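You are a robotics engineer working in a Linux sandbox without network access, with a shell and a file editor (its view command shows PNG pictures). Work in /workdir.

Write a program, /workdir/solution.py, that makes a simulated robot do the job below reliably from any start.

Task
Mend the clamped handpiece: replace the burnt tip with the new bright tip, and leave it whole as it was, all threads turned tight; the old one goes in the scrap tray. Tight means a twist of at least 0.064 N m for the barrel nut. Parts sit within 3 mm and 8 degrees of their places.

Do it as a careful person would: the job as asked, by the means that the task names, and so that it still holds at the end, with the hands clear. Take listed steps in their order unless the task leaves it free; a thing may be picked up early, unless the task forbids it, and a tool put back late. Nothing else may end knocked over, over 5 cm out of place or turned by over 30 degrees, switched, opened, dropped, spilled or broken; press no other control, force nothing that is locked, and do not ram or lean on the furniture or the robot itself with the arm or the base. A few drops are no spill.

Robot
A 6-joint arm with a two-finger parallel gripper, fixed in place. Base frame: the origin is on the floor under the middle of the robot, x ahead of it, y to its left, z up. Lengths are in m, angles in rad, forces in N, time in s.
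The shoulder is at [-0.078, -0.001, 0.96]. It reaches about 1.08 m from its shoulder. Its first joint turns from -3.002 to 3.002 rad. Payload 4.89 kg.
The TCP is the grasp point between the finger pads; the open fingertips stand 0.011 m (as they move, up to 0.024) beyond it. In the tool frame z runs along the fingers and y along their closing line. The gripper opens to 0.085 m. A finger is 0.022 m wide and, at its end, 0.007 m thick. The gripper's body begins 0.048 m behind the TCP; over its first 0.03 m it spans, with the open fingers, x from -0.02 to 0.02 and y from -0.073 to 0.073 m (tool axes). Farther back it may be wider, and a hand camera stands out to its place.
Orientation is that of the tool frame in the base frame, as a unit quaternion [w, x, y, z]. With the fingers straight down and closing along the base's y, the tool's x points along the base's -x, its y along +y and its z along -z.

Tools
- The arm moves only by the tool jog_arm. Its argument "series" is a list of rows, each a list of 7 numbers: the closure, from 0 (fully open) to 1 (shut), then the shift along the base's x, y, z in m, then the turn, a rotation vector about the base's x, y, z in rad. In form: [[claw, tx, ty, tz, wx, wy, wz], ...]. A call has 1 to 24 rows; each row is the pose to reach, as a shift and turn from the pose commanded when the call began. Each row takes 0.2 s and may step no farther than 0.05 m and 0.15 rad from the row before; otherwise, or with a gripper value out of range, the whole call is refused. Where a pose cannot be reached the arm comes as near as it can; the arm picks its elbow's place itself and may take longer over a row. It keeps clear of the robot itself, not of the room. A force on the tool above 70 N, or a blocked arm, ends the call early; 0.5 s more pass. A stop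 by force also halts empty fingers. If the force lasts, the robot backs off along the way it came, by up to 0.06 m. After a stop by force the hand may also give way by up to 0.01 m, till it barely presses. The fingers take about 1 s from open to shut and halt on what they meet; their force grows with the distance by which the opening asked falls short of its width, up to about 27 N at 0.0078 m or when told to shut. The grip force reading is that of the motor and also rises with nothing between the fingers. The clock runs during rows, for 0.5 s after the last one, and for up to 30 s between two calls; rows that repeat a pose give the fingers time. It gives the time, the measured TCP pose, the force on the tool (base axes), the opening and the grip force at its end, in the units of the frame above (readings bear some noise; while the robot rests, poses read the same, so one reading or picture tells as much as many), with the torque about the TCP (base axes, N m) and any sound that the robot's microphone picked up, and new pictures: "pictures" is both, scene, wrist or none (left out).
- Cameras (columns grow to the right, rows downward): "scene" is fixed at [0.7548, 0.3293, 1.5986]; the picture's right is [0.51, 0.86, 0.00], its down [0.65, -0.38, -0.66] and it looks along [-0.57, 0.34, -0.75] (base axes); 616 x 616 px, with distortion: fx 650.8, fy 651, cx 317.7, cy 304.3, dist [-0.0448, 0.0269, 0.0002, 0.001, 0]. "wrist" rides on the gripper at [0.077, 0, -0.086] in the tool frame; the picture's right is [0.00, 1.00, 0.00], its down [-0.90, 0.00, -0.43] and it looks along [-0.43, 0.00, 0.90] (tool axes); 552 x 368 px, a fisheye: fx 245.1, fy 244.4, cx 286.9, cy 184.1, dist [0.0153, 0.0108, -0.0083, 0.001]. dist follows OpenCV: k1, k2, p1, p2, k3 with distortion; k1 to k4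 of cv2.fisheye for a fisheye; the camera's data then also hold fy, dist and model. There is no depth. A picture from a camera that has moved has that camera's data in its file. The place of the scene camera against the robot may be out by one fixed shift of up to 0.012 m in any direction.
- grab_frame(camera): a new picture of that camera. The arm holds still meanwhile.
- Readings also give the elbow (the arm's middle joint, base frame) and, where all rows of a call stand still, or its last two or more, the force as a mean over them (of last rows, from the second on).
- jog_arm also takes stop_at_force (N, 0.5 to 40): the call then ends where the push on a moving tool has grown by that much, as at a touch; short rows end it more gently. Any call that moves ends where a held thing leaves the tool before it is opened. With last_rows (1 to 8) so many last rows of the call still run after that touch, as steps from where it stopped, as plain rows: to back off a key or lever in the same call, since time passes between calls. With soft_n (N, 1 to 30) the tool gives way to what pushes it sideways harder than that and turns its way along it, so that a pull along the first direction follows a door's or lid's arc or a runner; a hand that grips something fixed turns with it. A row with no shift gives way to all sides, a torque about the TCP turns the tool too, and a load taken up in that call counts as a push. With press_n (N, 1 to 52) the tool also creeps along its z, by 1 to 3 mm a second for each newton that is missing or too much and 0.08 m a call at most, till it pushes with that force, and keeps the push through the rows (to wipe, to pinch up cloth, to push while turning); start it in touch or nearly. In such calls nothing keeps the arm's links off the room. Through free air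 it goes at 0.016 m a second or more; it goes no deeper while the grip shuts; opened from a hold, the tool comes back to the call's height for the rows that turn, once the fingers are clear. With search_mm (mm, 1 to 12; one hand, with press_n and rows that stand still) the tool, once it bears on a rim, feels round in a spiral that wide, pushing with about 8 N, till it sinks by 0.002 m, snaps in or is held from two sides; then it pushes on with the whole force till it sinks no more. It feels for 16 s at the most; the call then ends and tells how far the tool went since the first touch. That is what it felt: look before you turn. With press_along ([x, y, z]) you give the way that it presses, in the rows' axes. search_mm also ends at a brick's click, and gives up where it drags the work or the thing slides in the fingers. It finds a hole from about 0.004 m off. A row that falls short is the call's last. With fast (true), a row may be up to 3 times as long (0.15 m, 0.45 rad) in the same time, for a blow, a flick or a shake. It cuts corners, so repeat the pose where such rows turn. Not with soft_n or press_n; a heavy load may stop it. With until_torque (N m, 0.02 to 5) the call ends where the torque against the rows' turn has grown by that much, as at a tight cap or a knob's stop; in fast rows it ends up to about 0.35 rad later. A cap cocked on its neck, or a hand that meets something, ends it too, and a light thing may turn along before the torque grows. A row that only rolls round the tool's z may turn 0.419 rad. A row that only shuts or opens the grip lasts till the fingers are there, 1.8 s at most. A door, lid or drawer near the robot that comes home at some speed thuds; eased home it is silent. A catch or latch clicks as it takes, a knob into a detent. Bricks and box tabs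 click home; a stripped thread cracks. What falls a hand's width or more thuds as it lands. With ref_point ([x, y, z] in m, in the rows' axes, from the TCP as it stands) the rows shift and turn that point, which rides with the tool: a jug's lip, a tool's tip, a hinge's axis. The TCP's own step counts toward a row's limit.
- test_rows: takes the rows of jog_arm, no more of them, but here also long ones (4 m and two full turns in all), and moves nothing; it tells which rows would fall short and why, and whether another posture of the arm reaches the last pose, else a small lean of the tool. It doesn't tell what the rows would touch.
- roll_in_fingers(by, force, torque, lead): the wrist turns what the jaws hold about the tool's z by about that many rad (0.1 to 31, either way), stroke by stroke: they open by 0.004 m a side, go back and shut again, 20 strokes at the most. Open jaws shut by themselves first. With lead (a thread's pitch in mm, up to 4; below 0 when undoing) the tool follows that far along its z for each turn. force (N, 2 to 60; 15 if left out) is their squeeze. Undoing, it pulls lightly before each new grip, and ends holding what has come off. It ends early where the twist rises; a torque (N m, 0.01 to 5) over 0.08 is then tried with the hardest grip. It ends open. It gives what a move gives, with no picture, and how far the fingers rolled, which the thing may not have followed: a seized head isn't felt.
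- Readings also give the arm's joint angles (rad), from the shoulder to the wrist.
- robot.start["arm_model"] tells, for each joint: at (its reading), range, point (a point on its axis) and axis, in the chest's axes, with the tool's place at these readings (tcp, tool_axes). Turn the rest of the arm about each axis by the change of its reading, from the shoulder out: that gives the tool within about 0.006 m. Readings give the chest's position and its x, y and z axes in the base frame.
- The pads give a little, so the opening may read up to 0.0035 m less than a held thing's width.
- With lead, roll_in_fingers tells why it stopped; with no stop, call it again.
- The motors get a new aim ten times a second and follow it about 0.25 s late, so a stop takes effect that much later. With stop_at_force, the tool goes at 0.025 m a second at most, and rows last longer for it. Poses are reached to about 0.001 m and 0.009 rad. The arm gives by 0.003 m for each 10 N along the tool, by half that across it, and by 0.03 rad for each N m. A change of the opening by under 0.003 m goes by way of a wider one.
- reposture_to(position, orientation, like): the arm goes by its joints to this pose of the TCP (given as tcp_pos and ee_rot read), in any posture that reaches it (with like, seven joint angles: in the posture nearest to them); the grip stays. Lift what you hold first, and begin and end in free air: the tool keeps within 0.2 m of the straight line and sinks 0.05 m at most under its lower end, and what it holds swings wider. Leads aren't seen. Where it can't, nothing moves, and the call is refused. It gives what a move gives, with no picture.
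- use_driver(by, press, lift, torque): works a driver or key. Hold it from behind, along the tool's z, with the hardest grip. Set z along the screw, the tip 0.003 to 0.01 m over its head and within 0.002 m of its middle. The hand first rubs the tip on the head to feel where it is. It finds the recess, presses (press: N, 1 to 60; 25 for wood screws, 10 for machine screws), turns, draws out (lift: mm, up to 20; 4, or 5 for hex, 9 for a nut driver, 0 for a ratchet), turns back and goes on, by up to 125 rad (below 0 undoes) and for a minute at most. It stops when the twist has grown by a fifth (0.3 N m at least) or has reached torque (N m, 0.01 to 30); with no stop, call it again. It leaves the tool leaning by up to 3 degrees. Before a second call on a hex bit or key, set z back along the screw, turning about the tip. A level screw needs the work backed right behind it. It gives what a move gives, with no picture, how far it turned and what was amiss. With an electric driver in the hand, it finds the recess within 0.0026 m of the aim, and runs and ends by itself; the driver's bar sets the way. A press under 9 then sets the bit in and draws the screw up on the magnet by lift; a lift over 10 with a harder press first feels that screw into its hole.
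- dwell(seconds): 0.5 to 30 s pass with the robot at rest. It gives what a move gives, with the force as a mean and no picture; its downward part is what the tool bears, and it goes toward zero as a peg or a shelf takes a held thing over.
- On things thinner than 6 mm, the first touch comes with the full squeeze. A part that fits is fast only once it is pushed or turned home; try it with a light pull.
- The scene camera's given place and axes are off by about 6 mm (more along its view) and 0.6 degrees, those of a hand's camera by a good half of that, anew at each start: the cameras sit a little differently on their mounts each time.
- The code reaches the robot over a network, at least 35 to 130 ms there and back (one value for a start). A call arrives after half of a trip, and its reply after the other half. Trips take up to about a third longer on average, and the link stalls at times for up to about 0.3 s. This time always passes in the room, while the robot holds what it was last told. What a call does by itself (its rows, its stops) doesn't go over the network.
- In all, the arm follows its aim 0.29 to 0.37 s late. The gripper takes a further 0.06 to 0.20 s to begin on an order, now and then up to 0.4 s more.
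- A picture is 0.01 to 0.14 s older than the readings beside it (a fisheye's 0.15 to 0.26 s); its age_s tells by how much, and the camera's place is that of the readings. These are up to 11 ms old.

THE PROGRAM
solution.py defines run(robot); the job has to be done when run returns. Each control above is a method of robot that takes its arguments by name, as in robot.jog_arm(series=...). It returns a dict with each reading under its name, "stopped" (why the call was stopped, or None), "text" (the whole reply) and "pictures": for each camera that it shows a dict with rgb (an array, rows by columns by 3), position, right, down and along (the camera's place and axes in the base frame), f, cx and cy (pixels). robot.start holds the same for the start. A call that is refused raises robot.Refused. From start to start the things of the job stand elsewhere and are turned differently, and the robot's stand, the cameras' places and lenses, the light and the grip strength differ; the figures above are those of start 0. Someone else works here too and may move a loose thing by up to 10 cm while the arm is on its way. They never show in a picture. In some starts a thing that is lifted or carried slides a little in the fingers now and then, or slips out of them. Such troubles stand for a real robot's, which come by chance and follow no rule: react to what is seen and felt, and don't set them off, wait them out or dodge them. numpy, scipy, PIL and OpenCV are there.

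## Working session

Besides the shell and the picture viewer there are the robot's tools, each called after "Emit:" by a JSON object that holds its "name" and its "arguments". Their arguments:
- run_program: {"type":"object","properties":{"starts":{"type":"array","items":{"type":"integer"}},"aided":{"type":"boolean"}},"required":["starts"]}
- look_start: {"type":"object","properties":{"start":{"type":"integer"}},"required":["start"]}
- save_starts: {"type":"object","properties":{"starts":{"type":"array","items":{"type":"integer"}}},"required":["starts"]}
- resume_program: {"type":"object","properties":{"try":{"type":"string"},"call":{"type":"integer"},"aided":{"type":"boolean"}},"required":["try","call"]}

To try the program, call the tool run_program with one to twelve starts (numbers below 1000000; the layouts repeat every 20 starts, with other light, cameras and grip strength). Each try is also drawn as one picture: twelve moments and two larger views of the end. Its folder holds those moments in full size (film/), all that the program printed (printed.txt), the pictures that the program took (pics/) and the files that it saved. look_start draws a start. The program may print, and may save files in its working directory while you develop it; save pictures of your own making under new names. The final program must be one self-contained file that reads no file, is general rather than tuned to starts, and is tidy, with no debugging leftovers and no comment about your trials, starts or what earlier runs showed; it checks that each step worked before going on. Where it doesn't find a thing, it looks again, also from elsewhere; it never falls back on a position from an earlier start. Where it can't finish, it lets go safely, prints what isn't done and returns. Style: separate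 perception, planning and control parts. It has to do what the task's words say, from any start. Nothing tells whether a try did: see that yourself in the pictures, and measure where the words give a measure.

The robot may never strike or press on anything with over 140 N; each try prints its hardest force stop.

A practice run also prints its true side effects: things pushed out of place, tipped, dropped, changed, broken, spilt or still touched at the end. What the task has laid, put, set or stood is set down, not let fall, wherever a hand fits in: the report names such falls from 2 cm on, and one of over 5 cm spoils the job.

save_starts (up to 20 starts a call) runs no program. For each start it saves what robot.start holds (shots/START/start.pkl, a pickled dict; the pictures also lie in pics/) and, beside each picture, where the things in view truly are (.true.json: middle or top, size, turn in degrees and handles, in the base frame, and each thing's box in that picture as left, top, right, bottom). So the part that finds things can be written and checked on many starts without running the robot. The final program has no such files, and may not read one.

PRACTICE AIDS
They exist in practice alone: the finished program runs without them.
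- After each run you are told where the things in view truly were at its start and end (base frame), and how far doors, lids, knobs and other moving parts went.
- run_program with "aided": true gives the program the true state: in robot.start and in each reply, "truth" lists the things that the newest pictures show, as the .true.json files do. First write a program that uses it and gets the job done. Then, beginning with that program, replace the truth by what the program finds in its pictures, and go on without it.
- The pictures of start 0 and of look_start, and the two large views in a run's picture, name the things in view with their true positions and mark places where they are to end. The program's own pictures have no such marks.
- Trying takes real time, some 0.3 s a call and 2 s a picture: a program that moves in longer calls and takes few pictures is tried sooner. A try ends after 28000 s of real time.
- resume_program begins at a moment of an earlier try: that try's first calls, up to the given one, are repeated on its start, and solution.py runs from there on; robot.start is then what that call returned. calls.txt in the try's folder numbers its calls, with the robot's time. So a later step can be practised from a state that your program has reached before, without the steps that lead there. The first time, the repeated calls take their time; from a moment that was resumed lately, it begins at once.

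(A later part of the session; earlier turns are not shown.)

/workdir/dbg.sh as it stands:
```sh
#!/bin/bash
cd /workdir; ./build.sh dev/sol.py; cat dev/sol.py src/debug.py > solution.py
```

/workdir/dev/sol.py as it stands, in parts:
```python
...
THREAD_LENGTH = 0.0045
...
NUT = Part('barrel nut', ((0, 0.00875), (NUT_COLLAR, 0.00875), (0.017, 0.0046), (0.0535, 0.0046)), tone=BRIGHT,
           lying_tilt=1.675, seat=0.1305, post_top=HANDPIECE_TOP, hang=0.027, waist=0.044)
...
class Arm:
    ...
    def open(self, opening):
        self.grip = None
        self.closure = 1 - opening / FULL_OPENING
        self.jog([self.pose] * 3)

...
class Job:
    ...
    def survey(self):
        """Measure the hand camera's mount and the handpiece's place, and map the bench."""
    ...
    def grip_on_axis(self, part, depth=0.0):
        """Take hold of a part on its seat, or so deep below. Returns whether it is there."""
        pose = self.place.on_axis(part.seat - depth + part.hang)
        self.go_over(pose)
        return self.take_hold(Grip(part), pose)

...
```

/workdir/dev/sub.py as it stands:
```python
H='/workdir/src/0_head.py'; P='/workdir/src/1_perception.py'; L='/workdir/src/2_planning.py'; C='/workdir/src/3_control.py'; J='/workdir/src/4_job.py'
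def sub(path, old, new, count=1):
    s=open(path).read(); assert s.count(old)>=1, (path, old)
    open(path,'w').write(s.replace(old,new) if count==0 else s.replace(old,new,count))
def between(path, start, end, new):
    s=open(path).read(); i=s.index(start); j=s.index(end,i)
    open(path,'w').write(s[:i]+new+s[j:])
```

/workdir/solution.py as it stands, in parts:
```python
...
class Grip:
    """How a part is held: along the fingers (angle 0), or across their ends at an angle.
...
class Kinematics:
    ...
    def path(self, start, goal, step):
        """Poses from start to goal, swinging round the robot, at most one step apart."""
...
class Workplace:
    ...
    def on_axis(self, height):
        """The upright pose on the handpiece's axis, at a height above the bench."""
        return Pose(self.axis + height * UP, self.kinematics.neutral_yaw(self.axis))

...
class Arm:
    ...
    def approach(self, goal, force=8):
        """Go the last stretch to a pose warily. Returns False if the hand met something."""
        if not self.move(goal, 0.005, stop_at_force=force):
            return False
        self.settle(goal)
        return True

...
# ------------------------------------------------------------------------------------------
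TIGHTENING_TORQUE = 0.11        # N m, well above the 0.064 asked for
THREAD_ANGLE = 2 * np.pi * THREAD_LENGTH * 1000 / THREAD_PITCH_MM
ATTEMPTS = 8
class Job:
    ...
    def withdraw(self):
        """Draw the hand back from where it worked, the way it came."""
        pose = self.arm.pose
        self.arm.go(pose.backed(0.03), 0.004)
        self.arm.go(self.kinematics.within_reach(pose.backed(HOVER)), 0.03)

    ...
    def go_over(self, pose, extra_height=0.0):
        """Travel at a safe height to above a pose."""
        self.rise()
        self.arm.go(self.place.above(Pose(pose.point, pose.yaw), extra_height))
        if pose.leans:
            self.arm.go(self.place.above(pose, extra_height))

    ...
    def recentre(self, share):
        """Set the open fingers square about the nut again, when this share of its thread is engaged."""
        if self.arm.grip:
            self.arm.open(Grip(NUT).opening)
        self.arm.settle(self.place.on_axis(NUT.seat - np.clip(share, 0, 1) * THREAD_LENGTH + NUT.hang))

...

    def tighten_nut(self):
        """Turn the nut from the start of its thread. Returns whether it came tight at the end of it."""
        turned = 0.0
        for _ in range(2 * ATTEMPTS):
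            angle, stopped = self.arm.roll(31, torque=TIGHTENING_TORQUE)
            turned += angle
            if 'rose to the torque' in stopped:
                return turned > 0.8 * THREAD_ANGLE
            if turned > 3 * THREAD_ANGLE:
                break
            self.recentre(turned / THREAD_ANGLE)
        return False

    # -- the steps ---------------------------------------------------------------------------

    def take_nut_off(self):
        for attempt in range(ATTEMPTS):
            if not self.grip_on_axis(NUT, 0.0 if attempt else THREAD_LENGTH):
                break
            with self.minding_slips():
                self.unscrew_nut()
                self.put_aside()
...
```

Emit:
{"name": "resume_program", "arguments": {"try": "026_start38", "call": 197, "aided": true}}

```text
start 38: the program ran to its end; ended at 904 s after 229 calls; force stops 0; side effects: none; picture: runs/028_start38/film.png
truly, at the start (base frame, m): bright tip middle [0.326, 0.681, 0.79], turned -94.0 degrees; barrel nut middle [0.44, 0.68, 0.913], turned -90.0 degrees; burnt tip middle [0.44, 0.68, 0.931], turned -90.0 degrees; scrap top [0.445, 0.589, 0.764], turned 146.0 degrees; parts tray middle [0.565, 0.18, 0.766], turned 92.0 degrees; brass wool middle [0.585, 0.03, 0.776], turned 90.0 degrees; brown usb plug middle [0.67, 0.129, 0.77], turned 92.0 degrees; tip cleaner cup middle [0.585, 0.03, 0.772], turned 90.0 degrees; phone cell middle [0.565, 0.32, 0.763], turned 86.0 degrees; solder spool middle [0.733, 0.157, 0.784], turned 34.0 degrees
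truly, at the end (base frame, m): bright tip middle [0.44, 0.68, 0.931], turned -102.0 degrees; barrel nut middle [0.44, 0.68, 0.913], turned -15.0 degrees; burnt tip middle [0.446, 0.596, 0.767], turned -5.0 degrees; scrap top [0.445, 0.59, 0.764], turned 146.0 degrees; scrap tray middle [0.445, 0.59, 0.769], turned 146.0 degrees; tip rack middle [0.327, 0.703, 0.77], turned -94.0 degrees; charger plug middle [0.595, 0.7, 0.802], turned 90.0 degrees; dead board middle [0.57, 0.57, 0.761], turned 96.0 degrees; donor board middle [0.57, 0.5, 0.761], turned 93.0 degrees; charger cord middle [0.703, 0.567, 0.78]; white usb-a plug middle [0.651, 0.462, 0.764], turned 64.0 degrees; phone cell middle [0.56, 0.39, 0.763], turned 86.0 degrees; cleaning rag middle [0.702, 0.426, 0.764]; phone cell middle [0.565, 0.32, 0.763], turned 86.0 degrees; wire offcut middle [0.705, 0.377, 0.764], turned 90.0 degrees
open [ 0.003 -0.002 -0.004] F [-0.15, -0.12, -0.04] w 0.04 nut [(-11.0, 0.913)]
shut [0.015 0.007 0.016] F [0.26, 0.18, 0.34] w 0.018 nut [(-11.0, 0.913)]
-0.015 [0.006 0.006 0.064] F [0.2, -0.24, 0.17] w 0.018 nut [(-12.0, 0.913)]
-0.022 [ 0.004 -0.001  0.081] F [0.12, 0.19, -0.24] w 0.018 nut [(-12.0, 0.913)]
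-0.039 [-0.006  0.005  0.051] F [-0.06, 0.18, 0.0] w 0.018 nut [(-13.0, 0.913)]
-0.048 [-0.002  0.016  0.055] F [-0.04, -0.23, 0.16] w 0.018 nut [(-13.0, 0.913)]
-0.062 [0.001 0.005 0.071] F [-0.07, -0.1, -0.03] w 0.018 nut [(-14.0, 0.913)]
-0.069 [-0.006 -0.004  0.073] F [-0.3, 0.04, -0.04] w 0.018 nut [(-15.0, 0.913)]
-0.088 [-0.009  0.014  0.037] F [-0.15, -0.05, -0.27] w 0.018 nut [(-15.0, 0.913)]
-0.096 [0.008 0.019 0.052] F [-0.02, -0.07, -0.44] w 0.018 nut [(-15.0, 0.913)]
-0.111 [0.107 0.026 0.051] F [0.82, 3.39, 0.01] w 0.018 nut [(-15.0, 0.913)]
-0.124 [0.013 0.05  0.064] F [0.06, -0.53, 0.03] w 0.018 nut [(-15.0, 0.913)]
-0.13 [0.021 0.023 0.059] F [0.15, -0.29, -0.28] w 0.018 nut [(-15.0, 0.913)]
-0.147 [0.029 0.031 0.072] F [-0.11, -0.55, 0.13] w 0.018 nut [(-15.0, 0.913)]
-0.156 [ 0.052 -0.014  0.036] F [1.14, 2.73, -0.15] w 0.018 nut [(-15.0, 0.913)]
-0.172 [0.013 0.03  0.043] F [-0.01, -0.07, 0.04] w 0.018 nut [(-15.0, 0.913)]
-0.185 [0.016 0.026 0.028] F [-0.22, -0.11, 0.03] w 0.018 nut [(-15.0, 0.913)]
-0.193 [0.013 0.016 0.03 ] F [0.29, -0.25, 0.01] w 0.018 nut [(-15.0, 0.913)]
open [ 0.009 -0.005  0.001] F [-0.08, 0.0, -0.34] w 0.04 nut [(-15.0, 0.913)]
```

```bash
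cd /workdir && cat dev/sol.py > solution.py; cat >> solution.py <<'E'

def run(robot):
    def nut():
        T = robot.grab_frame(camera='scene').get('truth') or []
        return [(t['yaw'], t['centre'][2]) for t in T if t['name'] == 'barrel nut']
    def roll(**kw):
        r = robot.roll_in_fingers(**kw)
        extra = [l for l in r['text'].split('\n') if l.startswith(('sound', 'heard', 'stopped', 'fingers rolled', 'strokes'))]
        print(kw, nut(), r['joint angles'][6], r.get('sound'), ' | '.join(extra)[:200])
    print(nut())
    for tq in (0.04, 0.064, 0.08, 0.1, 0.12, 0.15):
        roll(by=-0.8, force=20, lead=-0.75, torque=tq)
    for tq in (0.02, 0.03, 0.04, 0.05, 0.064, 0.08, 0.095, 0.11, 0.11, 0.13, 0.15, 0.18, 0.22, 0.26):
        roll(by=8, force=20, lead=0.75, torque=tq)
E
```

```text
(no output)
```

Emit:
{"name": "resume_program", "arguments": {"try": "026_start38", "call": 197, "aided": true}}

```text
start 38: the program ran to its end; ended at 943 s after 41 calls; force stops 0; side effects: none; picture: runs/029_start38/film.png
truly, at the start (base frame, m): bright tip middle [0.326, 0.681, 0.79], turned -94.0 degrees; barrel nut middle [0.44, 0.68, 0.913], turned -90.0 degrees; burnt tip middle [0.44, 0.68, 0.931], turned -90.0 degrees; scrap top [0.445, 0.589, 0.764], turned 146.0 degrees; parts tray middle [0.565, 0.18, 0.766], turned 92.0 degrees; brass wool middle [0.585, 0.03, 0.776], turned 90.0 degrees; brown usb plug middle [0.67, 0.129, 0.77], turned 92.0 degrees; tip cleaner cup middle [0.585, 0.03, 0.772], turned 90.0 degrees; phone cell middle [0.565, 0.32, 0.763], turned 86.0 degrees; solder spool middle [0.733, 0.157, 0.784], turned 34.0 degrees
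truly, at the end (base frame, m): bright tip middle [0.44, 0.68, 0.931], turned -102.0 degrees; barrel nut middle [0.44, 0.68, 0.913], turned -15.0 degrees; burnt tip middle [0.446, 0.596, 0.767], turned -5.0 degrees; scrap top [0.445, 0.59, 0.764], turned 146.0 degrees; scrap tray middle [0.445, 0.59, 0.769], turned 146.0 degrees; charger plug middle [0.595, 0.7, 0.802], turned 90.0 degrees; tip rack middle [0.327, 0.703, 0.77], turned -94.0 degrees; dead board middle [0.57, 0.57, 0.761], turned 96.0 degrees; donor board middle [0.57, 0.5, 0.761], turned 93.0 degrees; charger cord middle [0.703, 0.567, 0.78]; white usb-a plug middle [0.651, 0.462, 0.764], turned 64.0 degrees; phone cell middle [0.56, 0.39, 0.763], turned 86.0 degrees; cleaning rag middle [0.702, 0.426, 0.764]; phone cell middle [0.565, 0.32, 0.763], turned 86.0 degrees; wire offcut middle [0.705, 0.377, 0.764], turned 90.0 degrees
77.0, 0.913)] -1.714 None fingers rolled: -0.803 | strokes: 1
{'by': 8, 'force': 20, 'lead': 0.75, 'torque': 0.02} [(57.0, 0.913)] -1.381 None fingers rolled: 0.349 | strokes: 2 | stopped: the twist at the wrist rose to the torque asked for
{'by': 8, 'force': 20, 'lead': 0.75, 'torque': 0.03} [(4.0, 0.913)] -1.491 None fingers rolled: 0.681 | strokes: 2 | stopped: the twist at the wrist rose to the torque asked for
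{'by': 8, 'force': 20, 'lead': 0.75, 'torque': 0.04} [(-6.0, 0.913)] -1.482 None fingers rolled: 0.017 | strokes: 2 | stopped: the twist at the wrist rose to the torque asked for
{'by': 8, 'force': 20, 'lead': 0.75, 'torque': 0.05} [(-15.0, 0.913)] -1.323 None fingers rolled: 0.0 | strokes: 2 | stopped: the twist at the wrist rose to the torque asked for
{'by': 8, 'force': 20, 'lead': 0.75, 'torque': 0.064} [(-15.0, 0.913)] -1.328 None fingers rolled: 0.0 | strokes: 2 | stopped: the twist at the wrist rose to the torque asked for
{'by': 8, 'force': 20, 'lead': 0.75, 'torque': 0.08} [(-15.0, 0.913)] -1.314 None fingers rolled: 0.0 | strokes: 2 | stopped: the twist at the wrist rose to the torque asked for
{'by': 8, 'force': 20, 'lead': 0.75, 'torque': 0.095} [(-15.0, 0.913)] -1.306 None fingers rolled: 0.0 | strokes: 2 | stopped: the twist at the wrist rose to the torque asked for
{'by': 8, 'force': 20, 'lead': 0.75, 'torque': 0.11} [(-15.0, 0.913)] -1.304 None fingers rolled: 0.0 | strokes: 2 | stopped: the twist at the wrist rose to the torque asked for
{'by': 8, 'force': 20, 'lead': 0.75, 'torque': 0.11} [(-15.0, 0.913)] -1.3 None fingers rolled: 0.0 | strokes: 2 | stopped: the twist at the wrist rose to the torque asked for
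{'by': 8, 'force': 20, 'lead': 0.75, 'torque': 0.13} [(-15.0, 0.913)] -1.297 None fingers rolled: 0.017 | strokes: 2 | stopped: the twist at the wrist rose to the torque asked for
{'by': 8, 'force': 20, 'lead': 0.75, 'torque': 0.15} [(-15.0, 0.913)] -0.641 None fingers rolled: 0.593 | strokes: 2 | stopped: the twist at the wrist rose to the torque asked for
{'by': 8, 'force': 20, 'lead': 0.75, 'torque': 0.18} [(-15.0, 0.913)] 0.665 None fingers rolled: 1.065 | strokes: 4 | stopped: the twist at the wrist rose to the torque asked for
{'by': 8, 'force': 20, 'lead': 0.75, 'torque': 0.22} [(-15.0, 0.913)] 0.585 None fingers rolled: 0.838 | strokes: 2 | stopped: the twist at the wrist rose to the torque asked for
{'by': 8, 'force': 20, 'lead': 0.75, 'torque': 0.26} [(-15.0, 0.913)] 2.288 None fingers rolled: 7.994 | strokes: 4
```

```bash
cd /workdir && head -8 runs/029_start38/printed.txt
```

```text
[(-11.0, 0.913)]
{'by': -0.8, 'force': 20, 'lead': -0.75, 'torque': 0.04} [(-15.0, 0.913)] 0.112 None fingers rolled: 0.0 | strokes: 2 | stopped: the twist at the wrist rose to the torque asked for
{'by': -0.8, 'force': 20, 'lead': -0.75, 'torque': 0.064} [(-15.0, 0.913)] 0.093 None fingers rolled: -0.017 | strokes: 2 | stopped: the twist at the wrist rose to the torque asked for
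{'by': -0.8, 'force': 20, 'lead': -0.75, 'torque': 0.08} [(-15.0, 0.913)] -0.079 None fingers rolled: 0.0 | strokes: 2 | stopped: the twist at the wrist rose to the torque asked for
{'by': -0.8, 'force': 20, 'lead': -0.75, 'torque': 0.1} [(-14.0, 0.913)] -0.115 None fingers rolled: -0.017 | strokes: 2 | stopped: the twist at the wrist rose to the torque asked for
{'by': -0.8, 'force': 20, 'lead': -0.75, 'torque': 0.12} [(32.0, 0.913)] -0.915 None fingers rolled: -0.803 | strokes: 1
{'by': -0.8, 'force': 20, 'lead': -0.75, 'torque': 0.15} [(77.0, 0.913)] -1.714 None fingers rolled: -0.803 | strokes: 1
{'by': 8, 'force': 20, 'lead': 0.75, 'torque': 0.02} [(57.0, 0.913)] -1.381 None fingers rolled: 0.349 | strokes: 2 | stopped: the twist at the wrist rose to the torque asked for
```

```bash
cd /workdir && cat dev/sol.py > solution.py; cat >> solution.py <<'E'

def run(robot):
    rng = np.random.default_rng(1)
    def nut():
        T = robot.grab_frame(camera='scene').get('truth') or []
        return [t['yaw'] for t in T if t['name'] == 'barrel nut']
    def roll(by, **kw):
        r = robot.roll_in_fingers(by=by, force=20, lead=0.75 * np.sign(by), **kw)
        return f"{r['fingers rolled']:.2f}/{r['strokes']}{'T' if 'torque' in (r['stopped'] or '') else r['stopped'] or ''}>{nut()[0]:.0f}"
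    for cycle in range(12):
        first = (0.11, 0.15)[cycle % 2]
        out = [roll(-rng.uniform(1.5, 4.0), torque=0.3), f'| {first}:', roll(12, torque=first)]
        if cycle % 4 > 1:
            out += ['again', roll(3, torque=first)]
        out.append('| undo')
        for tq in (0.064, 0.08, 0.1, 0.12, 0.15):
            out.append(f'{tq}:' + roll(-0.5, torque=tq))
            if 'T' not in out[-1]: break
        print(' '.join(out))
E
```

```text
(no output)
```

Emit:
{"name": "resume_program", "arguments": {"try": "026_start38", "call": 197, "aided": true}}

```text
start 38: the program ran to its end; ended at 1677 s after 148 calls; force stops 0; side effects: none; picture: runs/030_start38/film.png
truly, at the start (base frame, m): bright tip middle [0.326, 0.681, 0.79], turned -94.0 degrees; barrel nut middle [0.44, 0.68, 0.913], turned -90.0 degrees; burnt tip middle [0.44, 0.68, 0.931], turned -90.0 degrees; scrap top [0.445, 0.589, 0.764], turned 146.0 degrees; parts tray middle [0.565, 0.18, 0.766], turned 92.0 degrees; brass wool middle [0.585, 0.03, 0.776], turned 90.0 degrees; brown usb plug middle [0.67, 0.129, 0.77], turned 92.0 degrees; tip cleaner cup middle [0.585, 0.03, 0.772], turned 90.0 degrees; phone cell middle [0.565, 0.32, 0.763], turned 86.0 degrees; solder spool middle [0.733, 0.157, 0.784], turned 34.0 degrees
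truly, at the end (base frame, m): bright tip middle [0.44, 0.68, 0.931], turned -102.0 degrees; barrel nut middle [0.44, 0.68, 0.913], turned 15.0 degrees; burnt tip middle [0.446, 0.596, 0.767], turned -5.0 degrees; scrap top [0.445, 0.59, 0.764], turned 146.0 degrees; scrap tray middle [0.445, 0.59, 0.769], turned 146.0 degrees; charger plug middle [0.595, 0.7, 0.802], turned 90.0 degrees; tip rack middle [0.327, 0.703, 0.77], turned -94.0 degrees; dead board middle [0.57, 0.57, 0.761], turned 96.0 degrees; donor board middle [0.57, 0.5, 0.761], turned 93.0 degrees; charger cord middle [0.703, 0.567, 0.78]; white usb-a plug middle [0.651, 0.462, 0.764], turned 64.0 degrees; phone cell middle [0.56, 0.39, 0.763], turned 86.0 degrees; cleaning rag middle [0.702, 0.426, 0.764]; phone cell middle [0.565, 0.32, 0.763], turned 86.0 degrees; wire offcut middle [0.705, 0.377, 0.764], turned 90.0 degrees
-2.77/2>132 | 0.11: 2.34/3T>-9 | undo 0.064:-0.02/2T>-7 0.08:0.00/2T>-4 0.1:-0.51/1>24
-3.88/2>-115 | 0.15: 4.15/3T>-15 | undo 0.064:-0.02/2T>-14 0.08:-0.02/2T>-14 0.1:0.00/2T>-12 0.12:-0.51/1>16
-1.87/2>123 | 0.11: 2.44/3T>-2 again 0.02/2T>-11 | undo 0.064:0.00/2T>-9 0.08:-0.02/2T>-8 0.1:-0.51/2>22
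-3.88/3>-116 | 0.15: 4.62/4T>-4 again 0.14/2T>-15 | undo 0.064:-0.02/2T>-15 0.08:-0.02/2T>-14 0.1:-0.02/2T>-12 0.12:-0.51/1>16
-2.29/2>147 | 0.11: 2.79/3T>-8 | undo 0.064:0.00/2T>-6 0.08:0.00/2T>-4 0.1:-0.51/1>25
-2.57/3>171 | 0.15: 3.35/3T>-15 | undo 0.064:-0.02/2T>-14 0.08:0.00/2T>-13 0.1:-0.02/2T>-12 0.12:-0.51/1>17
-3.56/2>-139 | 0.11: 3.98/3T>-12 again 0.35/2T>-15 | undo 0.064:-0.02/2T>-15 0.08:-0.02/2T>-15 0.1:-0.02/2T>-13 0.12:-0.51/1>15
-2.53/2>159 | 0.15: 3.07/4T>-15 again 0.02/2T>-15 | undo 0.064:-0.02/2T>-15 0.08:-0.02/2T>-15 0.1:0.00/2T>-12 0.12:-0.51/1>16
-2.88/3>-179 | 0.11: 2.72/3T>-14 | undo 0.064:-0.02/2T>-13 0.08:0.00/2T>-12 0.1:0.00/2T>-9 0.12:-0.51/1>19
-1.57/2>109 | 0.15: 2.46/4T>-15 | undo 0.064:0.00/2T>-15 0.08:-0.02/2T>-14 0.1:0.00/2T>-11 0.12:-0.51/1>17
-3.39/3>-149 | 0.11: 3.65/4T>1 again 0.16/2T>-9 | undo 0.064:0.00/2T>-7 0.08:0.00/2T>-5 0.1:-0.51/1>24
-2.85/3>-174 | 0.15: 3.51/4T>-15 again 0.02/2T>-15 | undo 0.064:-0.02/2T>-15 0.08:-0.02/2T>-15 0.1:0.00/2T>-13 0.12:-0.51/1>15
```

```bash
cd /workdir && for d in runs/02[1356]_start*; do echo "$(grep 'fit_new_tip' $d/trace.txt | grep -o ' g[0-9.]*' | tr -d ' g' | sort -n | tail -1) $(grep 'put_nut_back' $d/trace.txt | grep -o ' g[0-9.]*' | tr -d ' g' | sort -n | tail -1) $d"; done | sort -n -k2 | awk '{printf "%s/%s:%s  ", $1,$2,substr($3,6)}'; echo; grep -h "unscrew_nut>roll" runs/023_start2[0-3]/trace.txt | cut -c1-330
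```

```text
runs/021_start26/:  runs/021_start27/:  runs/021_start28/:  runs/021_start29/:  runs/021_start30/:  runs/021_start31/:  runs/021_start32/:  runs/021_start33/:  runs/021_start34/:  runs/021_start35/:  runs/021_start37/:  runs/021_start38/:  runs/023_start20/:  runs/023_start21/:  runs/023_start22/:  runs/023_start23/:  runs/023_start26/:  runs/023_start27/:  runs/023_start28/:  runs/023_start31/:  runs/023_start33/:  runs/023_start34/:  runs/023_start36/:  runs/023_start39/:  31.0/runs/025_start32:  36.4/runs/025_start20:  36.7/runs/025_start22:  23.7/24.2:025_start25  28.5/29.6:025_start26  28.6/29.6:026_start38  29.6/30.2:025_start37  29.6/30.3:025_start29  30.5/31.3:026_start35  36.5/37.2:026_start20  41.6/42.3:025_start21  
34 take_nut_off>unscrew_nut>roll {'by': -31, 'force': 20, 'lead': -0.75} t116.9 p[0.4095, 0.6786, 0.9156] F[0.06, -0.06, 0.03] w0.0274 j7 -2.606 fingers rolled: -15.184 strokes: 6
36 take_nut_off>unscrew_nut>roll {'by': -31, 'force': 20, 'lead': -0.75} t187.8 p[0.4097, 0.6785, 0.9177] F[0.08, -0.14, 0.07] w0.0266 j7 -2.62 fingers rolled: -15.184 strokes: 6
38 take_nut_off>unscrew_nut>roll {'by': -31, 'force': 20, 'lead': -0.75} t228.7 p[0.4106, 0.6791, 0.9243] F[-0.4, -0.5, -2.0] w0.0171 j7 -2.621 fingers rolled: -8.901 strokes: 4 stopped: it has come off its thread and is still held
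26 take_nut_off>unscrew_nut>roll {'by': -31, 'force': 20, 'lead': -0.75} t108.8 p[0.5706, 0.1895, 0.9174] F[0.02, 0.14, -0.06] w0.0264 j7 -2.606 fingers rolled: -15.184 strokes: 6
30 take_nut_off>unscrew_nut>roll {'by': -31, 'force': 20, 'lead': -0.75} t181.1 p[0.5704, 0.1899, 0.9174] F[0.06, 0.23, -0.05] w0.0264 j7 -2.608 fingers rolled: -15.184 strokes: 6
34 take_nut_off>unscrew_nut>roll {'by': -31, 'force': 20, 'lead': -0.75} t224.1 p[0.5697, 0.19, 0.9243] F[-0.5, -0.4, -0.7] w0.017 j7 -2.621 fingers rolled: -8.901 strokes: 4 stopped: it has come off its thread and is still held
30 take_nut_off>unscrew_nut>roll {'by': -31, 'force': 20, 'lead': -0.75} t114.0 p[0.72, 0.1897, 0.9157] F[-0.1, 0.0, -0.14] w0.0262 j7 -2.608 fingers rolled: -15.184 strokes: 6
32 take_nut_off>unscrew_nut>roll {'by': -31, 'force': 20, 'lead': -0.75} t185.6 p[0.7201, 0.1897, 0.9172] F[0.3, -0.13, -0.02] w0.0262 j7 -2.615 fingers rolled: -15.184 strokes: 6
33 take_nut_off>unscrew_nut>roll {'by': -31, 'force': 20, 'lead': -0.75} t230.5 p[0.7202, 0.189, 0.9226] F[-1.2, -0.5, -0.3] w0.0172 j7 -2.611 fingers rolled: -9.425 strokes: 4 stopped: it has come off its thread and is still held
26 take_nut_off>unscrew_nut>roll {'by': -31, 'force': 20, 'lead': -0.75} t110.1 p[0.6083, -0.3394, 0.9144] F[-0.1, 0.09, 0.04] w0.0264 j7 -2.616 fingers rolled: -15.184 strokes: 6
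27 take_nut_off>unscrew_nut>roll {'by': -31, 'force': 20, 'lead': -0.75} t185.4 p[0.6082, -0.3395, 0.9171] F[-0.06, -0.13, -0.07] w0.0264 j7 -2.625 fingers rolled: -15.708 strokes: 6
29 take_nut_off>unscrew_nut>roll {'by': -31, 'force': 20, 'lead': -0.75} t226.4 p[0.6078, -0.3393, 0.9232] F[0.1, 0.1, -0.6] w0.0172 j7 -2.615 fingers rolled: -8.901 strokes: 4 stopped: it has come off its thread and is still held
```

```bash
cd /workdir && cat dev/sol.py > solution.py; cat >> solution.py <<'E'

def run(robot):
    job = Job(robot); job.survey(); job.grip_on_axis(NUT, THREAD_LENGTH)
    print('grip', job.arm.reading['finger_force'])
    job.arm.open(0.03)
    rng = np.random.default_rng(1)
    def nut():
        T = robot.grab_frame(camera='scene').get('truth') or []
        T += robot.grab_frame(camera='wrist').get('truth') or [] if not any(t['name'] == 'barrel nut' for t in T) else []
        return [t['yaw'] for t in T if t['name'] == 'barrel nut'] or [999]
    def roll(by, **kw):
        r = robot.roll_in_fingers(by=by, force=20, lead=0.75 * np.sign(by), **kw)
        return f"{r['fingers rolled']:.2f}/{r['strokes']}{'T' if 'torque' in (r['stopped'] or '') else r['stopped'] or ''}>{nut()[0]:.0f}{' CRACK' if 'crack' in r['text'] else ''}"
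    print('factory', nut(), 'tighten', roll(1.5, torque=0.16), roll(1.5, torque=0.16))
    for cycle in range(8):
        out = [roll(-rng.uniform(1.5, 4.0), torque=0.3), '| 0.11:', roll(12, torque=0.11), '| 0.16:']
        out += [roll(1.0, torque=0.16) for _ in range(3)]
        print(' '.join(out))
    print([(tq, roll(3, torque=tq)) for tq in (0.18, 0.2, 0.23, 0.26, 0.3, 0.4)])
    print([(tq, roll(-0.5, torque=tq)) for tq in (0.08, 0.1, 0.12)])
E
```

```text
(no output)
```

Emit:
{"name": "run_program", "arguments": {"starts": [21,25], "aided": true}}

```text
start 21: the program ran to its end; ended at 739 s after 130 calls; force stops 0; side effects: none; picture: runs/031_start21/film.png
truly, at the start (base frame, m): bright tip middle [0.53, 0.111, 0.79], turned 7.0 degrees; barrel nut middle [0.57, 0.19, 0.913], turned 0.0 degrees; scrap top [0.615, 0.064, 0.764], turned 133.0 degrees
truly, at the end (base frame, m): bright tip middle [0.53, 0.111, 0.79], turned 7.0 degrees; barrel nut middle [0.57, 0.19, 0.913], turned 87.0 degrees; burnt tip middle [0.57, 0.19, 0.931], turned 0.0 degrees; scrap top [0.615, 0.064, 0.764], turned 133.0 degrees; tip rack middle [0.508, 0.109, 0.77], turned 7.0 degrees; charger plug middle [0.55, 0.345, 0.802], turned 180.0 degrees; scrap tray middle [0.615, 0.064, 0.769], turned 133.0 degrees; dead board middle [0.68, 0.32, 0.761], turned -174.0 degrees; donor board middle [0.75, 0.32, 0.761], turned -177.0 degrees; charger cord middle [0.683, 0.453, 0.78]; white usb-a plug middle [0.788, 0.4, 0.764], turned 153.0 degrees; phone cell middle [0.86, 0.31, 0.763], turned 176.0 degrees; cleaning rag middle [0.824, 0.452, 0.764]; phone cell middle [0.93, 0.315, 0.763], turned 176.0 degrees; wire offcut middle [0.873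, 0.455, 0.764], turned -180.0 degrees; wire offcut middle [0.827, 0.507, 0.762], turned 180.0 degrees
grip 41.5
factory [0.0] tighten 0.02/2T>0 0.00/2T>0
-2.77/2>158 | 0.11: 2.77/3T>15 | 0.16: 0.23/2T>4 0.02/2T>0 0.02/2T>0
-3.88/3>-140 | 0.11: 3.00/3T>4 | 0.16: 0.24/2T>3 0.00/2T>0 0.02/2T>0
-1.87/2>105 | 0.11: 1.71/3T>3 | 0.16: 0.33/2T>1 0.00/2T>0 0.00/2T>0
-3.88/2>-141 | 0.11: 3.77/3T>12 | 0.16: 0.23/2T>2 0.02/2T>0 0.02/2T>0
-2.29/2>129 | 0.11: 1.99/3T>14 | 0.16: 0.23/2T>3 0.02/2T>0 0.02/2T>0
-2.57/2>145 | 0.11: 2.44/3T>7 | 0.16: 0.02/2T>1 0.02/2T>0 0.00/2T>0
-3.56/3>-157 | 0.11: 2.63/3T>3 | 0.16: 0.10/2T>1 0.00/2T>0 0.02/2T>0
-2.53/2>144 | 0.11: 2.36/3T>11 | 0.16: 0.14/2T>0 0.02/2T>0 0.00/2T>0
[(0.18, '0.00/2T>0'), (0.2, '0.00/2T>0'), (0.23, '0.02/2T>0'), (0.26, '1.06/3T>0'), (0.3, '1.54/3T>0'), (0.4, '3.00/3>0')]
[(0.08, '-0.51/1>29'), (0.1, '-0.51/1>58'), (0.12, '-0.51/1>87')]

start 25: the program ran to its end; ended at 836 s after 131 calls; force stops 0; side effects: none; picture: runs/031_start25/film.png
truly, at the start (base frame, m): bright tip middle [0.599, 0.087, 0.79], turned 7.0 degrees; barrel nut middle [0.62, 0.24, 0.913], turned 0.0 degrees; burnt tip middle [0.62, 0.24, 0.931], turned 0.0 degrees; scrap top [0.706, 0.201, 0.764], turned 127.0 degrees
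truly, at the end (base frame, m): bright tip middle [0.599, 0.087, 0.79], turned 7.0 degrees; barrel nut middle [0.62, 0.24, 0.913], turned 95.0 degrees; burnt tip middle [0.62, 0.24, 0.931], turned 0.0 degrees; scrap top [0.706, 0.201, 0.764], turned 127.0 degrees; scrap tray middle [0.706, 0.201, 0.769], turned 127.0 degrees; charger plug middle [0.6, 0.395, 0.802], turned 180.0 degrees; tip rack middle [0.577, 0.085, 0.77], turned 7.0 degrees; dead board middle [0.73, 0.37, 0.761], turned -174.0 degrees; donor board middle [0.8, 0.37, 0.761], turned -177.0 degrees; charger cord middle [0.733, 0.503, 0.78]; white usb-a plug middle [0.838, 0.45, 0.764], turned 153.0 degrees; phone cell middle [0.91, 0.36, 0.763], turned 176.0 degrees; cleaning rag middle [0.874, 0.502, 0.764]; phone cell middle [0.98, 0.365, 0.763], turned 176.0 degrees; wire offcut middle [0.923, 0.505, 0.764], turned -180.0 degrees; wire offcut middle [0.912, 0.539, 0.762], turned 180.0 degrees
grip 23.6
factory [0.0] tighten 0.16/2T>0 1.50/2>0
-2.77/2>145 | 0.11: 2.23/3T>4 | 0.16: 0.31/2T>0 0.98/2>0 0.16/2T>0
-3.88/2>-140 | 0.11: 4.00/3T>1 | 0.16: 0.00/2T>0 0.99/2>0 0.14/2T>0
-1.87/2>104 | 0.11: 1.76/3T>4 | 0.16: 0.31/2T>0 0.98/2>0 0.14/2T>0
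-3.88/2>-140 | 0.11: 3.72/3T>2 | 0.16: 0.02/2T>0 0.99/1>0 0.99/2>0
-2.29/2>131 | 0.11: 2.15/3T>0 | 0.16: 0.33/2T>0 0.02/2T>0 0.99/1>0
-2.57/2>147 | 0.11: 1.78/3T>0 | 0.16: 0.33/2T>0 0.99/3>0 0.00/2T>0
-3.56/2>-158 | 0.11: 3.47/3T>1 | 0.16: 0.02/2T>0 0.99/3>0 0.77/2T>0
-2.53/2>143 | 0.11: 2.58/3T>1 | 0.16: 0.02/2T>0 0.99/3>0 0.77/2T>0
[(0.18, '1.12/4T>0'), (0.2, '3.00/4>0'), (0.23, '1.45/4T>0'), (0.26, '3.00/3>0'), (0.3, '3.00/3>0'), (0.4, '3.00/2>0')]
[(0.08, '-0.51/2>35'), (0.1, '-0.51/1>66'), (0.12, '-0.51/1>95')]
```

```bash
cd /workdir && python - <<'E'
import sys; sys.path.insert(0,'dev')
from sub import *
sub(J,"TIGHTENING_TORQUE = 0.11        # N m, well above the 0.064 asked for\n","SNUG_TORQUE = 0.11              # N m; tells that the nut is close to the end of its thread\nFINAL_TORQUE = 0.16             # N m; brings it against that end, well past the 0.064 asked for\n")
between(J,"    def tighten_nut(self):","    # -- the steps",'''    def run_nut_down(self):
        """Turn the nut from the start of its thread. Returns whether it came snug at the end of it."""
        turned = 0.0
        for _ in range(2 * ATTEMPTS):
            angle, stopped = self.arm.roll(31, torque=SNUG_TORQUE)
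            turned += angle
            if 'rose to the torque' in stopped:
                return turned > 0.8 * THREAD_ANGLE
            if turned > 3 * THREAD_ANGLE:
                break
            self.recentre(turned / THREAD_ANGLE)
        return False

    def tighten_nut(self):
        """Screw the nut down and tight. Returns whether it is."""
        if not self.run_nut_down():
            return False
        for _ in range(3):          # the knurl's own twist on the fingers can end one turn early
            self.arm.roll(1.0, torque=FINAL_TORQUE)
        return True

''')
E
cat > dev/seatcheck.py <<'E'

# ---- is the nut at its hard stop? (development only) ----
_put = Job.put_nut_back
def _put_and_measure(self):
    _put(self)
    robot = self.arm.robot
    def nut():
        T = robot.grab_frame(camera='scene').get('truth') or []
        T += robot.grab_frame(camera='wrist').get('truth') or [] if not any(t['name'] == 'barrel nut' for t in T) else []
        return [t['yaw'] for t in T if t['name'] == 'barrel nut']
    a = nut()
    pose = self.place.on_axis(NUT.seat - THREAD_LENGTH + NUT.hang)
    self.go_over(pose); self.arm.open(Grip(NUT).opening); self.arm.approach(pose)
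    for _ in range(2): self.arm.roll(2.0, torque=0.4)
    self.arm.open(Grip(NUT).opening); self.withdraw()
    print('SEAT CHECK: as left', a, 'after a hard turn', nut())
Job.put_nut_back = _put_and_measure
E
./dbg.sh; cat dev/seatcheck.py >> solution.py; python -m py_compile solution.py
```

```text
(no output)
```

Emit:
{"name": "run_program", "arguments": {"starts": [40,41,43,44,45,46,47,48,49,50,57,58], "aided": true}}

```text
start 40: the program ran to its end; ended at 767 s after 214 calls; force stops 0; side effects: none; picture: runs/032_start40/film.png
truly, at the start (base frame, m): bright tip middle [0.438, 0.603, 0.79], turned 58.0 degrees; barrel nut middle [0.41, 0.679, 0.913], turned 45.0 degrees; scrap top [0.538, 0.646, 0.764], turned 114.0 degrees
truly, at the end (base frame, m): barrel nut middle [0.41, 0.679, 0.913], turned -20.0 degrees; burnt tip middle [0.537, 0.639, 0.767], turned 110.0 degrees; scrap top [0.538, 0.646, 0.764], turned 114.0 degrees; charger plug middle [0.286, 0.774, 0.802], turned -135.0 degrees; tip rack middle [0.426, 0.584, 0.77], turned 58.0 degrees; scrap tray middle [0.538, 0.646, 0.769], turned 114.0 degrees; dead board middle [0.396, 0.849, 0.761], turned -129.0 degrees; donor board middle [0.445, 0.898, 0.761], turned -132.0 degrees; charger cord middle [0.304, 0.945, 0.78]; white usb-a plug middle [0.415, 0.982, 0.764], turned -162.0 degrees; phone cell middle [0.53, 0.969, 0.763], turned -139.0 degrees
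SEAT CHECK: as left [-20.0] after a hard turn [-20.0]
Done: the bright tip is fitted, the nut is tight and the burnt tip is in the tray.

start 41: the program ran to its end; ended at 775 s after 203 calls; force stops 0; side effects: none; picture: runs/032_start41/film.png
truly, at the start (base frame, m): bright tip middle [0.53, 0.111, 0.79], turned 7.0 degrees; barrel nut middle [0.57, 0.19, 0.913], turned 0.0 degrees; burnt tip middle [0.57, 0.19, 0.931], turned 0.0 degrees; scrap top [0.615, 0.064, 0.764], turned 133.0 degrees
truly, at the end (base frame, m): bright tip middle [0.57, 0.19, 0.931], turned 80.0 degrees; barrel nut middle [0.57, 0.19, 0.913], turned -100.0 degrees; burnt tip middle [0.613, 0.061, 0.767], turned -45.0 degrees; scrap top [0.614, 0.064, 0.764], turned 133.0 degrees; charger plug middle [0.55, 0.345, 0.802], turned 180.0 degrees; tip rack middle [0.507, 0.109, 0.77], turned 7.0 degrees; scrap tray middle [0.614, 0.064, 0.769], turned 133.0 degrees; dead board middle [0.68, 0.32, 0.761], turned -174.0 degrees; donor board middle [0.75, 0.32, 0.761], turned -177.0 degrees; charger cord middle [0.683, 0.453, 0.78]; white usb-a plug middle [0.788, 0.4, 0.764], turned 153.0 degrees; phone cell middle [0.86, 0.31, 0.763], turned 176.0 degrees
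SEAT CHECK: as left [-100.0] after a hard turn [-100.0]
Done: the bright tip is fitted, the nut is tight and the burnt tip is in the tray.

start 43: the program ran to its end; ended at 739 s after 191 calls; force stops 0; side effects: none; picture: runs/032_start43/film.png
truly, at the start (base frame, m): bright tip middle [0.551, -0.496, 0.79], turned -52.0 degrees; barrel nut middle [0.608, -0.339, 0.913], turned -45.0 degrees; burnt tip middle [0.608, -0.339, 0.931], turned -45.0 degrees; scrap top [0.612, -0.424, 0.764], turned 120.0 degrees; tip rack middle [0.538, -0.479, 0.77], turned -52.0 degrees; scrap tray middle [0.612, -0.424, 0.769], turned 120.0 degrees
truly, at the end (base frame, m): bright tip middle [0.608, -0.339, 0.931], turned 25.0 degrees; barrel nut middle [0.608, -0.339, 0.913], turned 40.0 degrees; burnt tip middle [0.614, -0.423, 0.767], turned 152.0 degrees; scrap top [0.612, -0.423, 0.764], turned 120.0 degrees; charger plug middle [0.704, -0.216, 0.802], turned 135.0 degrees; scrap tray middle [0.612, -0.423, 0.769], turned 120.0 degrees; tip rack middle [0.539, -0.479, 0.77], turned -52.0 degrees; dead board middle [0.778, -0.325, 0.761], turned 141.0 degrees; donor board middle [0.827, -0.375, 0.761], turned 138.0 degrees; charger cord middle [0.875, -0.233, 0.78]; white usb-a plug middle [0.911, -0.345, 0.764], turned 108.0 degrees; phone cell middle [0.898, -0.46, 0.763], turned 131.0 degrees
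SEAT CHECK: as left [40.0] after a hard turn [40.0]
Done: the bright tip is fitted, the nut is tight and the burnt tip is in the tray.

start 44: the program ran to its end; ended at 473 s after 168 calls; force stops 0; side effects: none; picture: runs/032_start44/film.png
truly, at the start (base frame, m): bright tip middle [0.26, -0.606, 0.79], turned -77.0 degrees; barrel nut middle [0.39, -0.57, 0.913], turned -90.0 degrees; burnt tip middle [0.39, -0.57, 0.931], turned -90.0 degrees; scrap top [0.385, -0.649, 0.764], turned 108.0 degrees; tip rack middle [0.255, -0.585, 0.77], turned -77.0 degrees; charger plug middle [0.545, -0.55, 0.802], turned 90.0 degrees
truly, at the end (base frame, m): bright tip middle [0.39, -0.57, 0.931], turned -14.0 degrees; barrel nut middle [0.405, -0.487, 0.769], turned 160.0 degrees; burnt tip middle [0.382, -0.654, 0.767], turned 141.0 degrees; scrap top [0.386, -0.649, 0.764], turned 108.0 degrees; scrap tray middle [0.386, -0.649, 0.769], turned 108.0 degrees; charger plug middle [0.545, -0.55, 0.802], turned 90.0 degrees; dead board middle [0.52, -0.68, 0.761], turned 96.0 degrees; donor board middle [0.52, -0.75, 0.761], turned 93.0 degrees; phone cell middle [0.51, -0.86, 0.763], turned 86.0 degrees; white usb-a plug middle [0.601, -0.788, 0.764], turned 64.0 degrees; charger cord middle [0.654, -0.683, 0.78]; tip rack middle [0.255, -0.585, 0.77], turned -77.0 degrees; phone cell middle [0.515, -0.93, 0.763], turned 86.0 degrees; cleaning rag middle [0.652, -0.824, 0.764]
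Note: the barrel nut slipped out of the fingers.
Stopped: the barrel nut could not be found and picked up.
Not done: screwing the barrel nut tight.

start 45: the program ran to its end; ended at 734 s after 203 calls; force stops 0; side effects: none; picture: runs/032_start45/film.png
truly, at the start (base frame, m): bright tip middle [0.599, 0.087, 0.79], turned 7.0 degrees; barrel nut middle [0.62, 0.24, 0.913], turned 0.0 degrees; burnt tip middle [0.62, 0.24, 0.931], turned 0.0 degrees; scrap top [0.706, 0.201, 0.764], turned 127.0 degrees
truly, at the end (base frame, m): bright tip middle [0.62, 0.24, 0.931], turned -53.0 degrees; barrel nut middle [0.62, 0.24, 0.913], turned 81.0 degrees; burnt tip middle [0.709, 0.204, 0.767], turned -50.0 degrees; scrap top [0.705, 0.201, 0.764], turned 127.0 degrees; charger plug middle [0.6, 0.395, 0.802], turned 180.0 degrees; scrap tray middle [0.705, 0.201, 0.769], turned 127.0 degrees; tip rack middle [0.577, 0.085, 0.77], turned 7.0 degrees; dead board middle [0.73, 0.37, 0.761], turned -174.0 degrees; donor board middle [0.8, 0.37, 0.761], turned -177.0 degrees; charger cord middle [0.733, 0.503, 0.78]; white usb-a plug middle [0.838, 0.45, 0.764], turned 153.0 degrees; phone cell middle [0.91, 0.36, 0.763], turned 176.0 degrees
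SEAT CHECK: as left [81.0] after a hard turn [81.0]
Done: the bright tip is fitted, the nut is tight and the burnt tip is in the tray.

start 46: the program ran to its end; ended at 750 s after 199 calls; force stops 0; side effects: none; picture: runs/032_start46/film.png
truly, at the start (base frame, m): bright tip middle [0.648, 0.181, 0.79], turned 33.0 degrees; barrel nut middle [0.57, 0.24, 0.913], turned 0.0 degrees; burnt tip middle [0.57, 0.24, 0.931], turned 0.0 degrees; scrap top [0.655, 0.278, 0.764], turned 18.0 degrees; tip rack middle [0.629, 0.169, 0.77], turned 33.0 degrees; charger plug middle [0.55, 0.395, 0.802], turned 180.0 degrees; scrap tray middle [0.655, 0.278, 0.769], turned 18.0 degrees
truly, at the end (base frame, m): bright tip middle [0.57, 0.24, 0.931], turned -62.0 degrees; barrel nut middle [0.57, 0.24, 0.913], turned 30.0 degrees; burnt tip middle [0.654, 0.278, 0.767], turned -5.0 degrees; scrap top [0.655, 0.277, 0.764], turned 18.0 degrees; charger plug middle [0.55, 0.395, 0.802], turned 180.0 degrees; scrap tray middle [0.655, 0.277, 0.769], turned 18.0 degrees; tip rack middle [0.629, 0.169, 0.77], turned 33.0 degrees; dead board middle [0.68, 0.37, 0.761], turned -174.0 degrees; donor board middle [0.75, 0.37, 0.761], turned -177.0 degrees; charger cord middle [0.683, 0.503, 0.78]; white usb-a plug middle [0.788, 0.45, 0.764], turned 153.0 degrees; phone cell middle [0.86, 0.36, 0.763], turned 176.0 degrees
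SEAT CHECK: as left [30.0] after a hard turn [30.0]
Done: the bright tip is fitted, the nut is tight and the burnt tip is in the tray.

start 47: the program ran to its end; ended at 748 s after 211 calls; force stops 0; side effects: none; picture: runs/032_start47/film.png
truly, at the start (base frame, m): bright tip middle [0.399, 0.536, 0.79], turned 53.0 degrees; barrel nut middle [0.269, 0.608, 0.913], turned 45.0 degrees; burnt tip middle [0.269, 0.608, 0.931], turned 45.0 degrees; scrap top [0.344, 0.658, 0.764], turned 9.0 degrees
truly, at the end (base frame, m): bright tip middle [0.268, 0.608, 0.931], turned 14.0 degrees; barrel nut middle [0.269, 0.608, 0.913], turned 76.0 degrees; burnt tip middle [0.344, 0.655, 0.767], turned 15.0 degrees; scrap top [0.345, 0.659, 0.764], turned 9.0 degrees; charger plug middle [0.145, 0.704, 0.802], turned -135.0 degrees; scrap tray middle [0.345, 0.659, 0.769], turned 9.0 degrees; tip rack middle [0.384, 0.517, 0.77], turned 53.0 degrees; dead board middle [0.255, 0.778, 0.761], turned -129.0 degrees; donor board middle [0.304, 0.827, 0.761], turned -132.0 degrees; charger cord middle [0.162, 0.875, 0.78]; white usb-a plug middle [0.274, 0.911, 0.764], turned -162.0 degrees; phone cell middle [0.389, 0.898, 0.763], turned -139.0 degrees
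SEAT CHECK: as left [76.0] after a hard turn [76.0]
Done: the bright tip is fitted, the nut is tight and the burnt tip is in the tray.

start 48: the program ran to its end; ended at 777 s after 220 calls; force stops 0; side effects: none; picture: runs/032_start48/film.png
truly, at the start (base frame, m): bright tip middle [0.592, 0.084, 0.79], turned -11.0 degrees; barrel nut middle [0.62, 0.24, 0.913], turned 0.0 degrees; burnt tip middle [0.62, 0.24, 0.931], turned 0.0 degrees; scrap top [0.697, 0.146, 0.764], turned 147.0 degrees
truly, at the end (base frame, m): bright tip middle [0.62, 0.24, 0.931], turned 124.0 degrees; barrel nut middle [0.62, 0.24, 0.913], turned 86.0 degrees; burnt tip middle [0.698, 0.146, 0.767], turned 151.0 degrees; scrap top [0.697, 0.147, 0.764], turned 148.0 degrees; charger plug middle [0.6, 0.395, 0.802], turned 180.0 degrees; scrap tray middle [0.697, 0.147, 0.769], turned 148.0 degrees; tip rack middle [0.569, 0.089, 0.77], turned -10.0 degrees; dead board middle [0.73, 0.37, 0.761], turned -174.0 degrees; donor board middle [0.8, 0.37, 0.761], turned -177.0 degrees; charger cord middle [0.733, 0.503, 0.78]; white usb-a plug middle [0.838, 0.45, 0.764], turned 153.0 degrees; phone cell middle [0.91, 0.36, 0.763], turned 176.0 degrees
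SEAT CHECK: as left [86.0] after a hard turn [86.0]
Done: the bright tip is fitted, the nut is tight and the burnt tip is in the tray.

start 49: the program ran to its end; ended at 723 s after 199 calls; force stops 0; side effects: none; picture: runs/032_start49/film.png
truly, at the start (base frame, m): bright tip middle [0.684, 0.107, 0.79], turned 20.0 degrees; barrel nut middle [0.72, 0.19, 0.913], turned 0.0 degrees; burnt tip middle [0.72, 0.19, 0.931], turned 0.0 degrees; scrap top [0.76, 0.117, 0.764], turned 4.0 degrees; tip rack middle [0.663, 0.099, 0.77], turned 20.0 degrees
truly, at the end (base frame, m): bright tip middle [0.72, 0.19, 0.931], turned 104.0 degrees; barrel nut middle [0.72, 0.19, 0.913], turned 86.0 degrees; burnt tip middle [0.76, 0.117, 0.767], turned -176.0 degrees; scrap top [0.76, 0.116, 0.764], turned 4.0 degrees; charger plug middle [0.7, 0.345, 0.802], turned 180.0 degrees; scrap tray middle [0.76, 0.116, 0.769], turned 4.0 degrees; tip rack middle [0.663, 0.099, 0.77], turned 20.0 degrees; dead board middle [0.83, 0.32, 0.761], turned -174.0 degrees; donor board middle [0.9, 0.32, 0.761], turned -177.0 degrees; charger cord middle [0.833, 0.454, 0.78]; white usb-a plug middle [0.938, 0.401, 0.764], turned 153.0 degrees; phone cell middle [1.01, 0.31, 0.763], turned 176.0 degrees
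SEAT CHECK: as left [88.0] after a hard turn [86.0]
Done: the bright tip is fitted, the nut is tight and the burnt tip is in the tray.

start 50: the program ran to its end; ended at 721 s after 194 calls; force stops 0; side effects: none; picture: runs/032_start50/film.png
truly, at the start (base frame, m): bright tip middle [0.78, 0.127, 0.79], turned 1.0 degrees; barrel nut middle [0.72, 0.19, 0.913], turned 0.0 degrees; scrap top [0.763, 0.046, 0.764], turned -85.0 degrees
truly, at the end (base frame, m): barrel nut middle [0.72, 0.19, 0.913], turned 41.0 degrees; burnt tip middle [0.757, 0.044, 0.767], turned -83.0 degrees; scrap top [0.765, 0.046, 0.764], turned -85.0 degrees; charger plug middle [0.7, 0.345, 0.802], turned 180.0 degrees; tip rack middle [0.758, 0.127, 0.77], turned 1.0 degrees; scrap tray middle [0.765, 0.046, 0.769], turned -85.0 degrees; dead board middle [0.83, 0.32, 0.761], turned -174.0 degrees; donor board middle [0.9, 0.32, 0.761], turned -177.0 degrees; charger cord middle [0.833, 0.454, 0.78]; white usb-a plug middle [0.938, 0.401, 0.764], turned 153.0 degrees; phone cell middle [1.01, 0.31, 0.763], turned 176.0 degrees
SEAT CHECK: as left [41.0] after a hard turn [41.0]
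Done: the bright tip is fitted, the nut is tight and the burnt tip is in the tray.

start 57: the program ran to its end; ended at 771 s after 205 calls; force stops 0; side effects: none; picture: runs/032_start57/film.png
truly, at the start (base frame, m): bright tip middle [0.763, 0.113, 0.79], turned -8.0 degrees; barrel nut middle [0.77, 0.24, 0.913], turned 0.0 degrees; scrap top [0.852, 0.196, 0.764], turned 118.0 degrees
truly, at the end (base frame, m): barrel nut middle [0.77, 0.24, 0.913], turned -65.0 degrees; burnt tip middle [0.851, 0.195, 0.767], turned -59.0 degrees; scrap top [0.851, 0.196, 0.764], turned 118.0 degrees; charger plug middle [0.75, 0.395, 0.802], turned 180.0 degrees; scrap tray middle [0.851, 0.196, 0.769], turned 118.0 degrees; tip rack middle [0.741, 0.117, 0.77], turned -7.0 degrees; dead board middle [0.88, 0.37, 0.761], turned -174.0 degrees; donor board middle [0.95, 0.37, 0.761], turned -177.0 degrees; charger cord middle [0.883, 0.504, 0.78]; white usb-a plug middle [0.988, 0.451, 0.764], turned 153.0 degrees; phone cell middle [1.06, 0.36, 0.763], turned 176.0 degrees
SEAT CHECK: as left [-65.0] after a hard turn [-65.0]
Done: the bright tip is fitted, the nut is tight and the burnt tip is in the tray.

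start 58: the program ran to its end; ended at 758 s after 218 calls; force stops 0; side effects: none; picture: runs/032_start58/film.png
truly, at the start (base frame, m): bright tip middle [0.326, 0.681, 0.79], turned -94.0 degrees; barrel nut middle [0.44, 0.68, 0.913], turned -90.0 degrees; burnt tip middle [0.44, 0.68, 0.931], turned -90.0 degrees; scrap top [0.445, 0.589, 0.764], turned 146.0 degrees; phone cell middle [0.565, 0.32, 0.763], turned 86.0 degrees; phone cell middle [0.56, 0.39, 0.763], turned 86.0 degrees; parts tray middle [0.565, 0.18, 0.766], turned 92.0 degrees
truly, at the end (base frame, m): bright tip middle [0.44, 0.68, 0.931], turned -107.0 degrees; barrel nut middle [0.44, 0.68, 0.913], turned -30.0 degrees; burnt tip middle [0.446, 0.593, 0.767], turned -9.0 degrees; scrap top [0.445, 0.589, 0.764], turned 146.0 degrees; charger plug middle [0.595, 0.7, 0.802], turned 90.0 degrees; scrap tray middle [0.445, 0.589, 0.769], turned 146.0 degrees; tip rack middle [0.327, 0.702, 0.77], turned -95.0 degrees; dead board middle [0.57, 0.57, 0.761], turned 96.0 degrees; donor board middle [0.57, 0.5, 0.761], turned 93.0 degrees; charger cord middle [0.704, 0.567, 0.78]; white usb-a plug middle [0.651, 0.462, 0.764], turned 63.0 degrees; phone cell middle [0.56, 0.39, 0.763], turned 86.0 degrees
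SEAT CHECK: as left [-30.0] after a hard turn [-30.0]
Done: the bright tip is fitted, the nut is tight and the burnt tip is in the tray.
```

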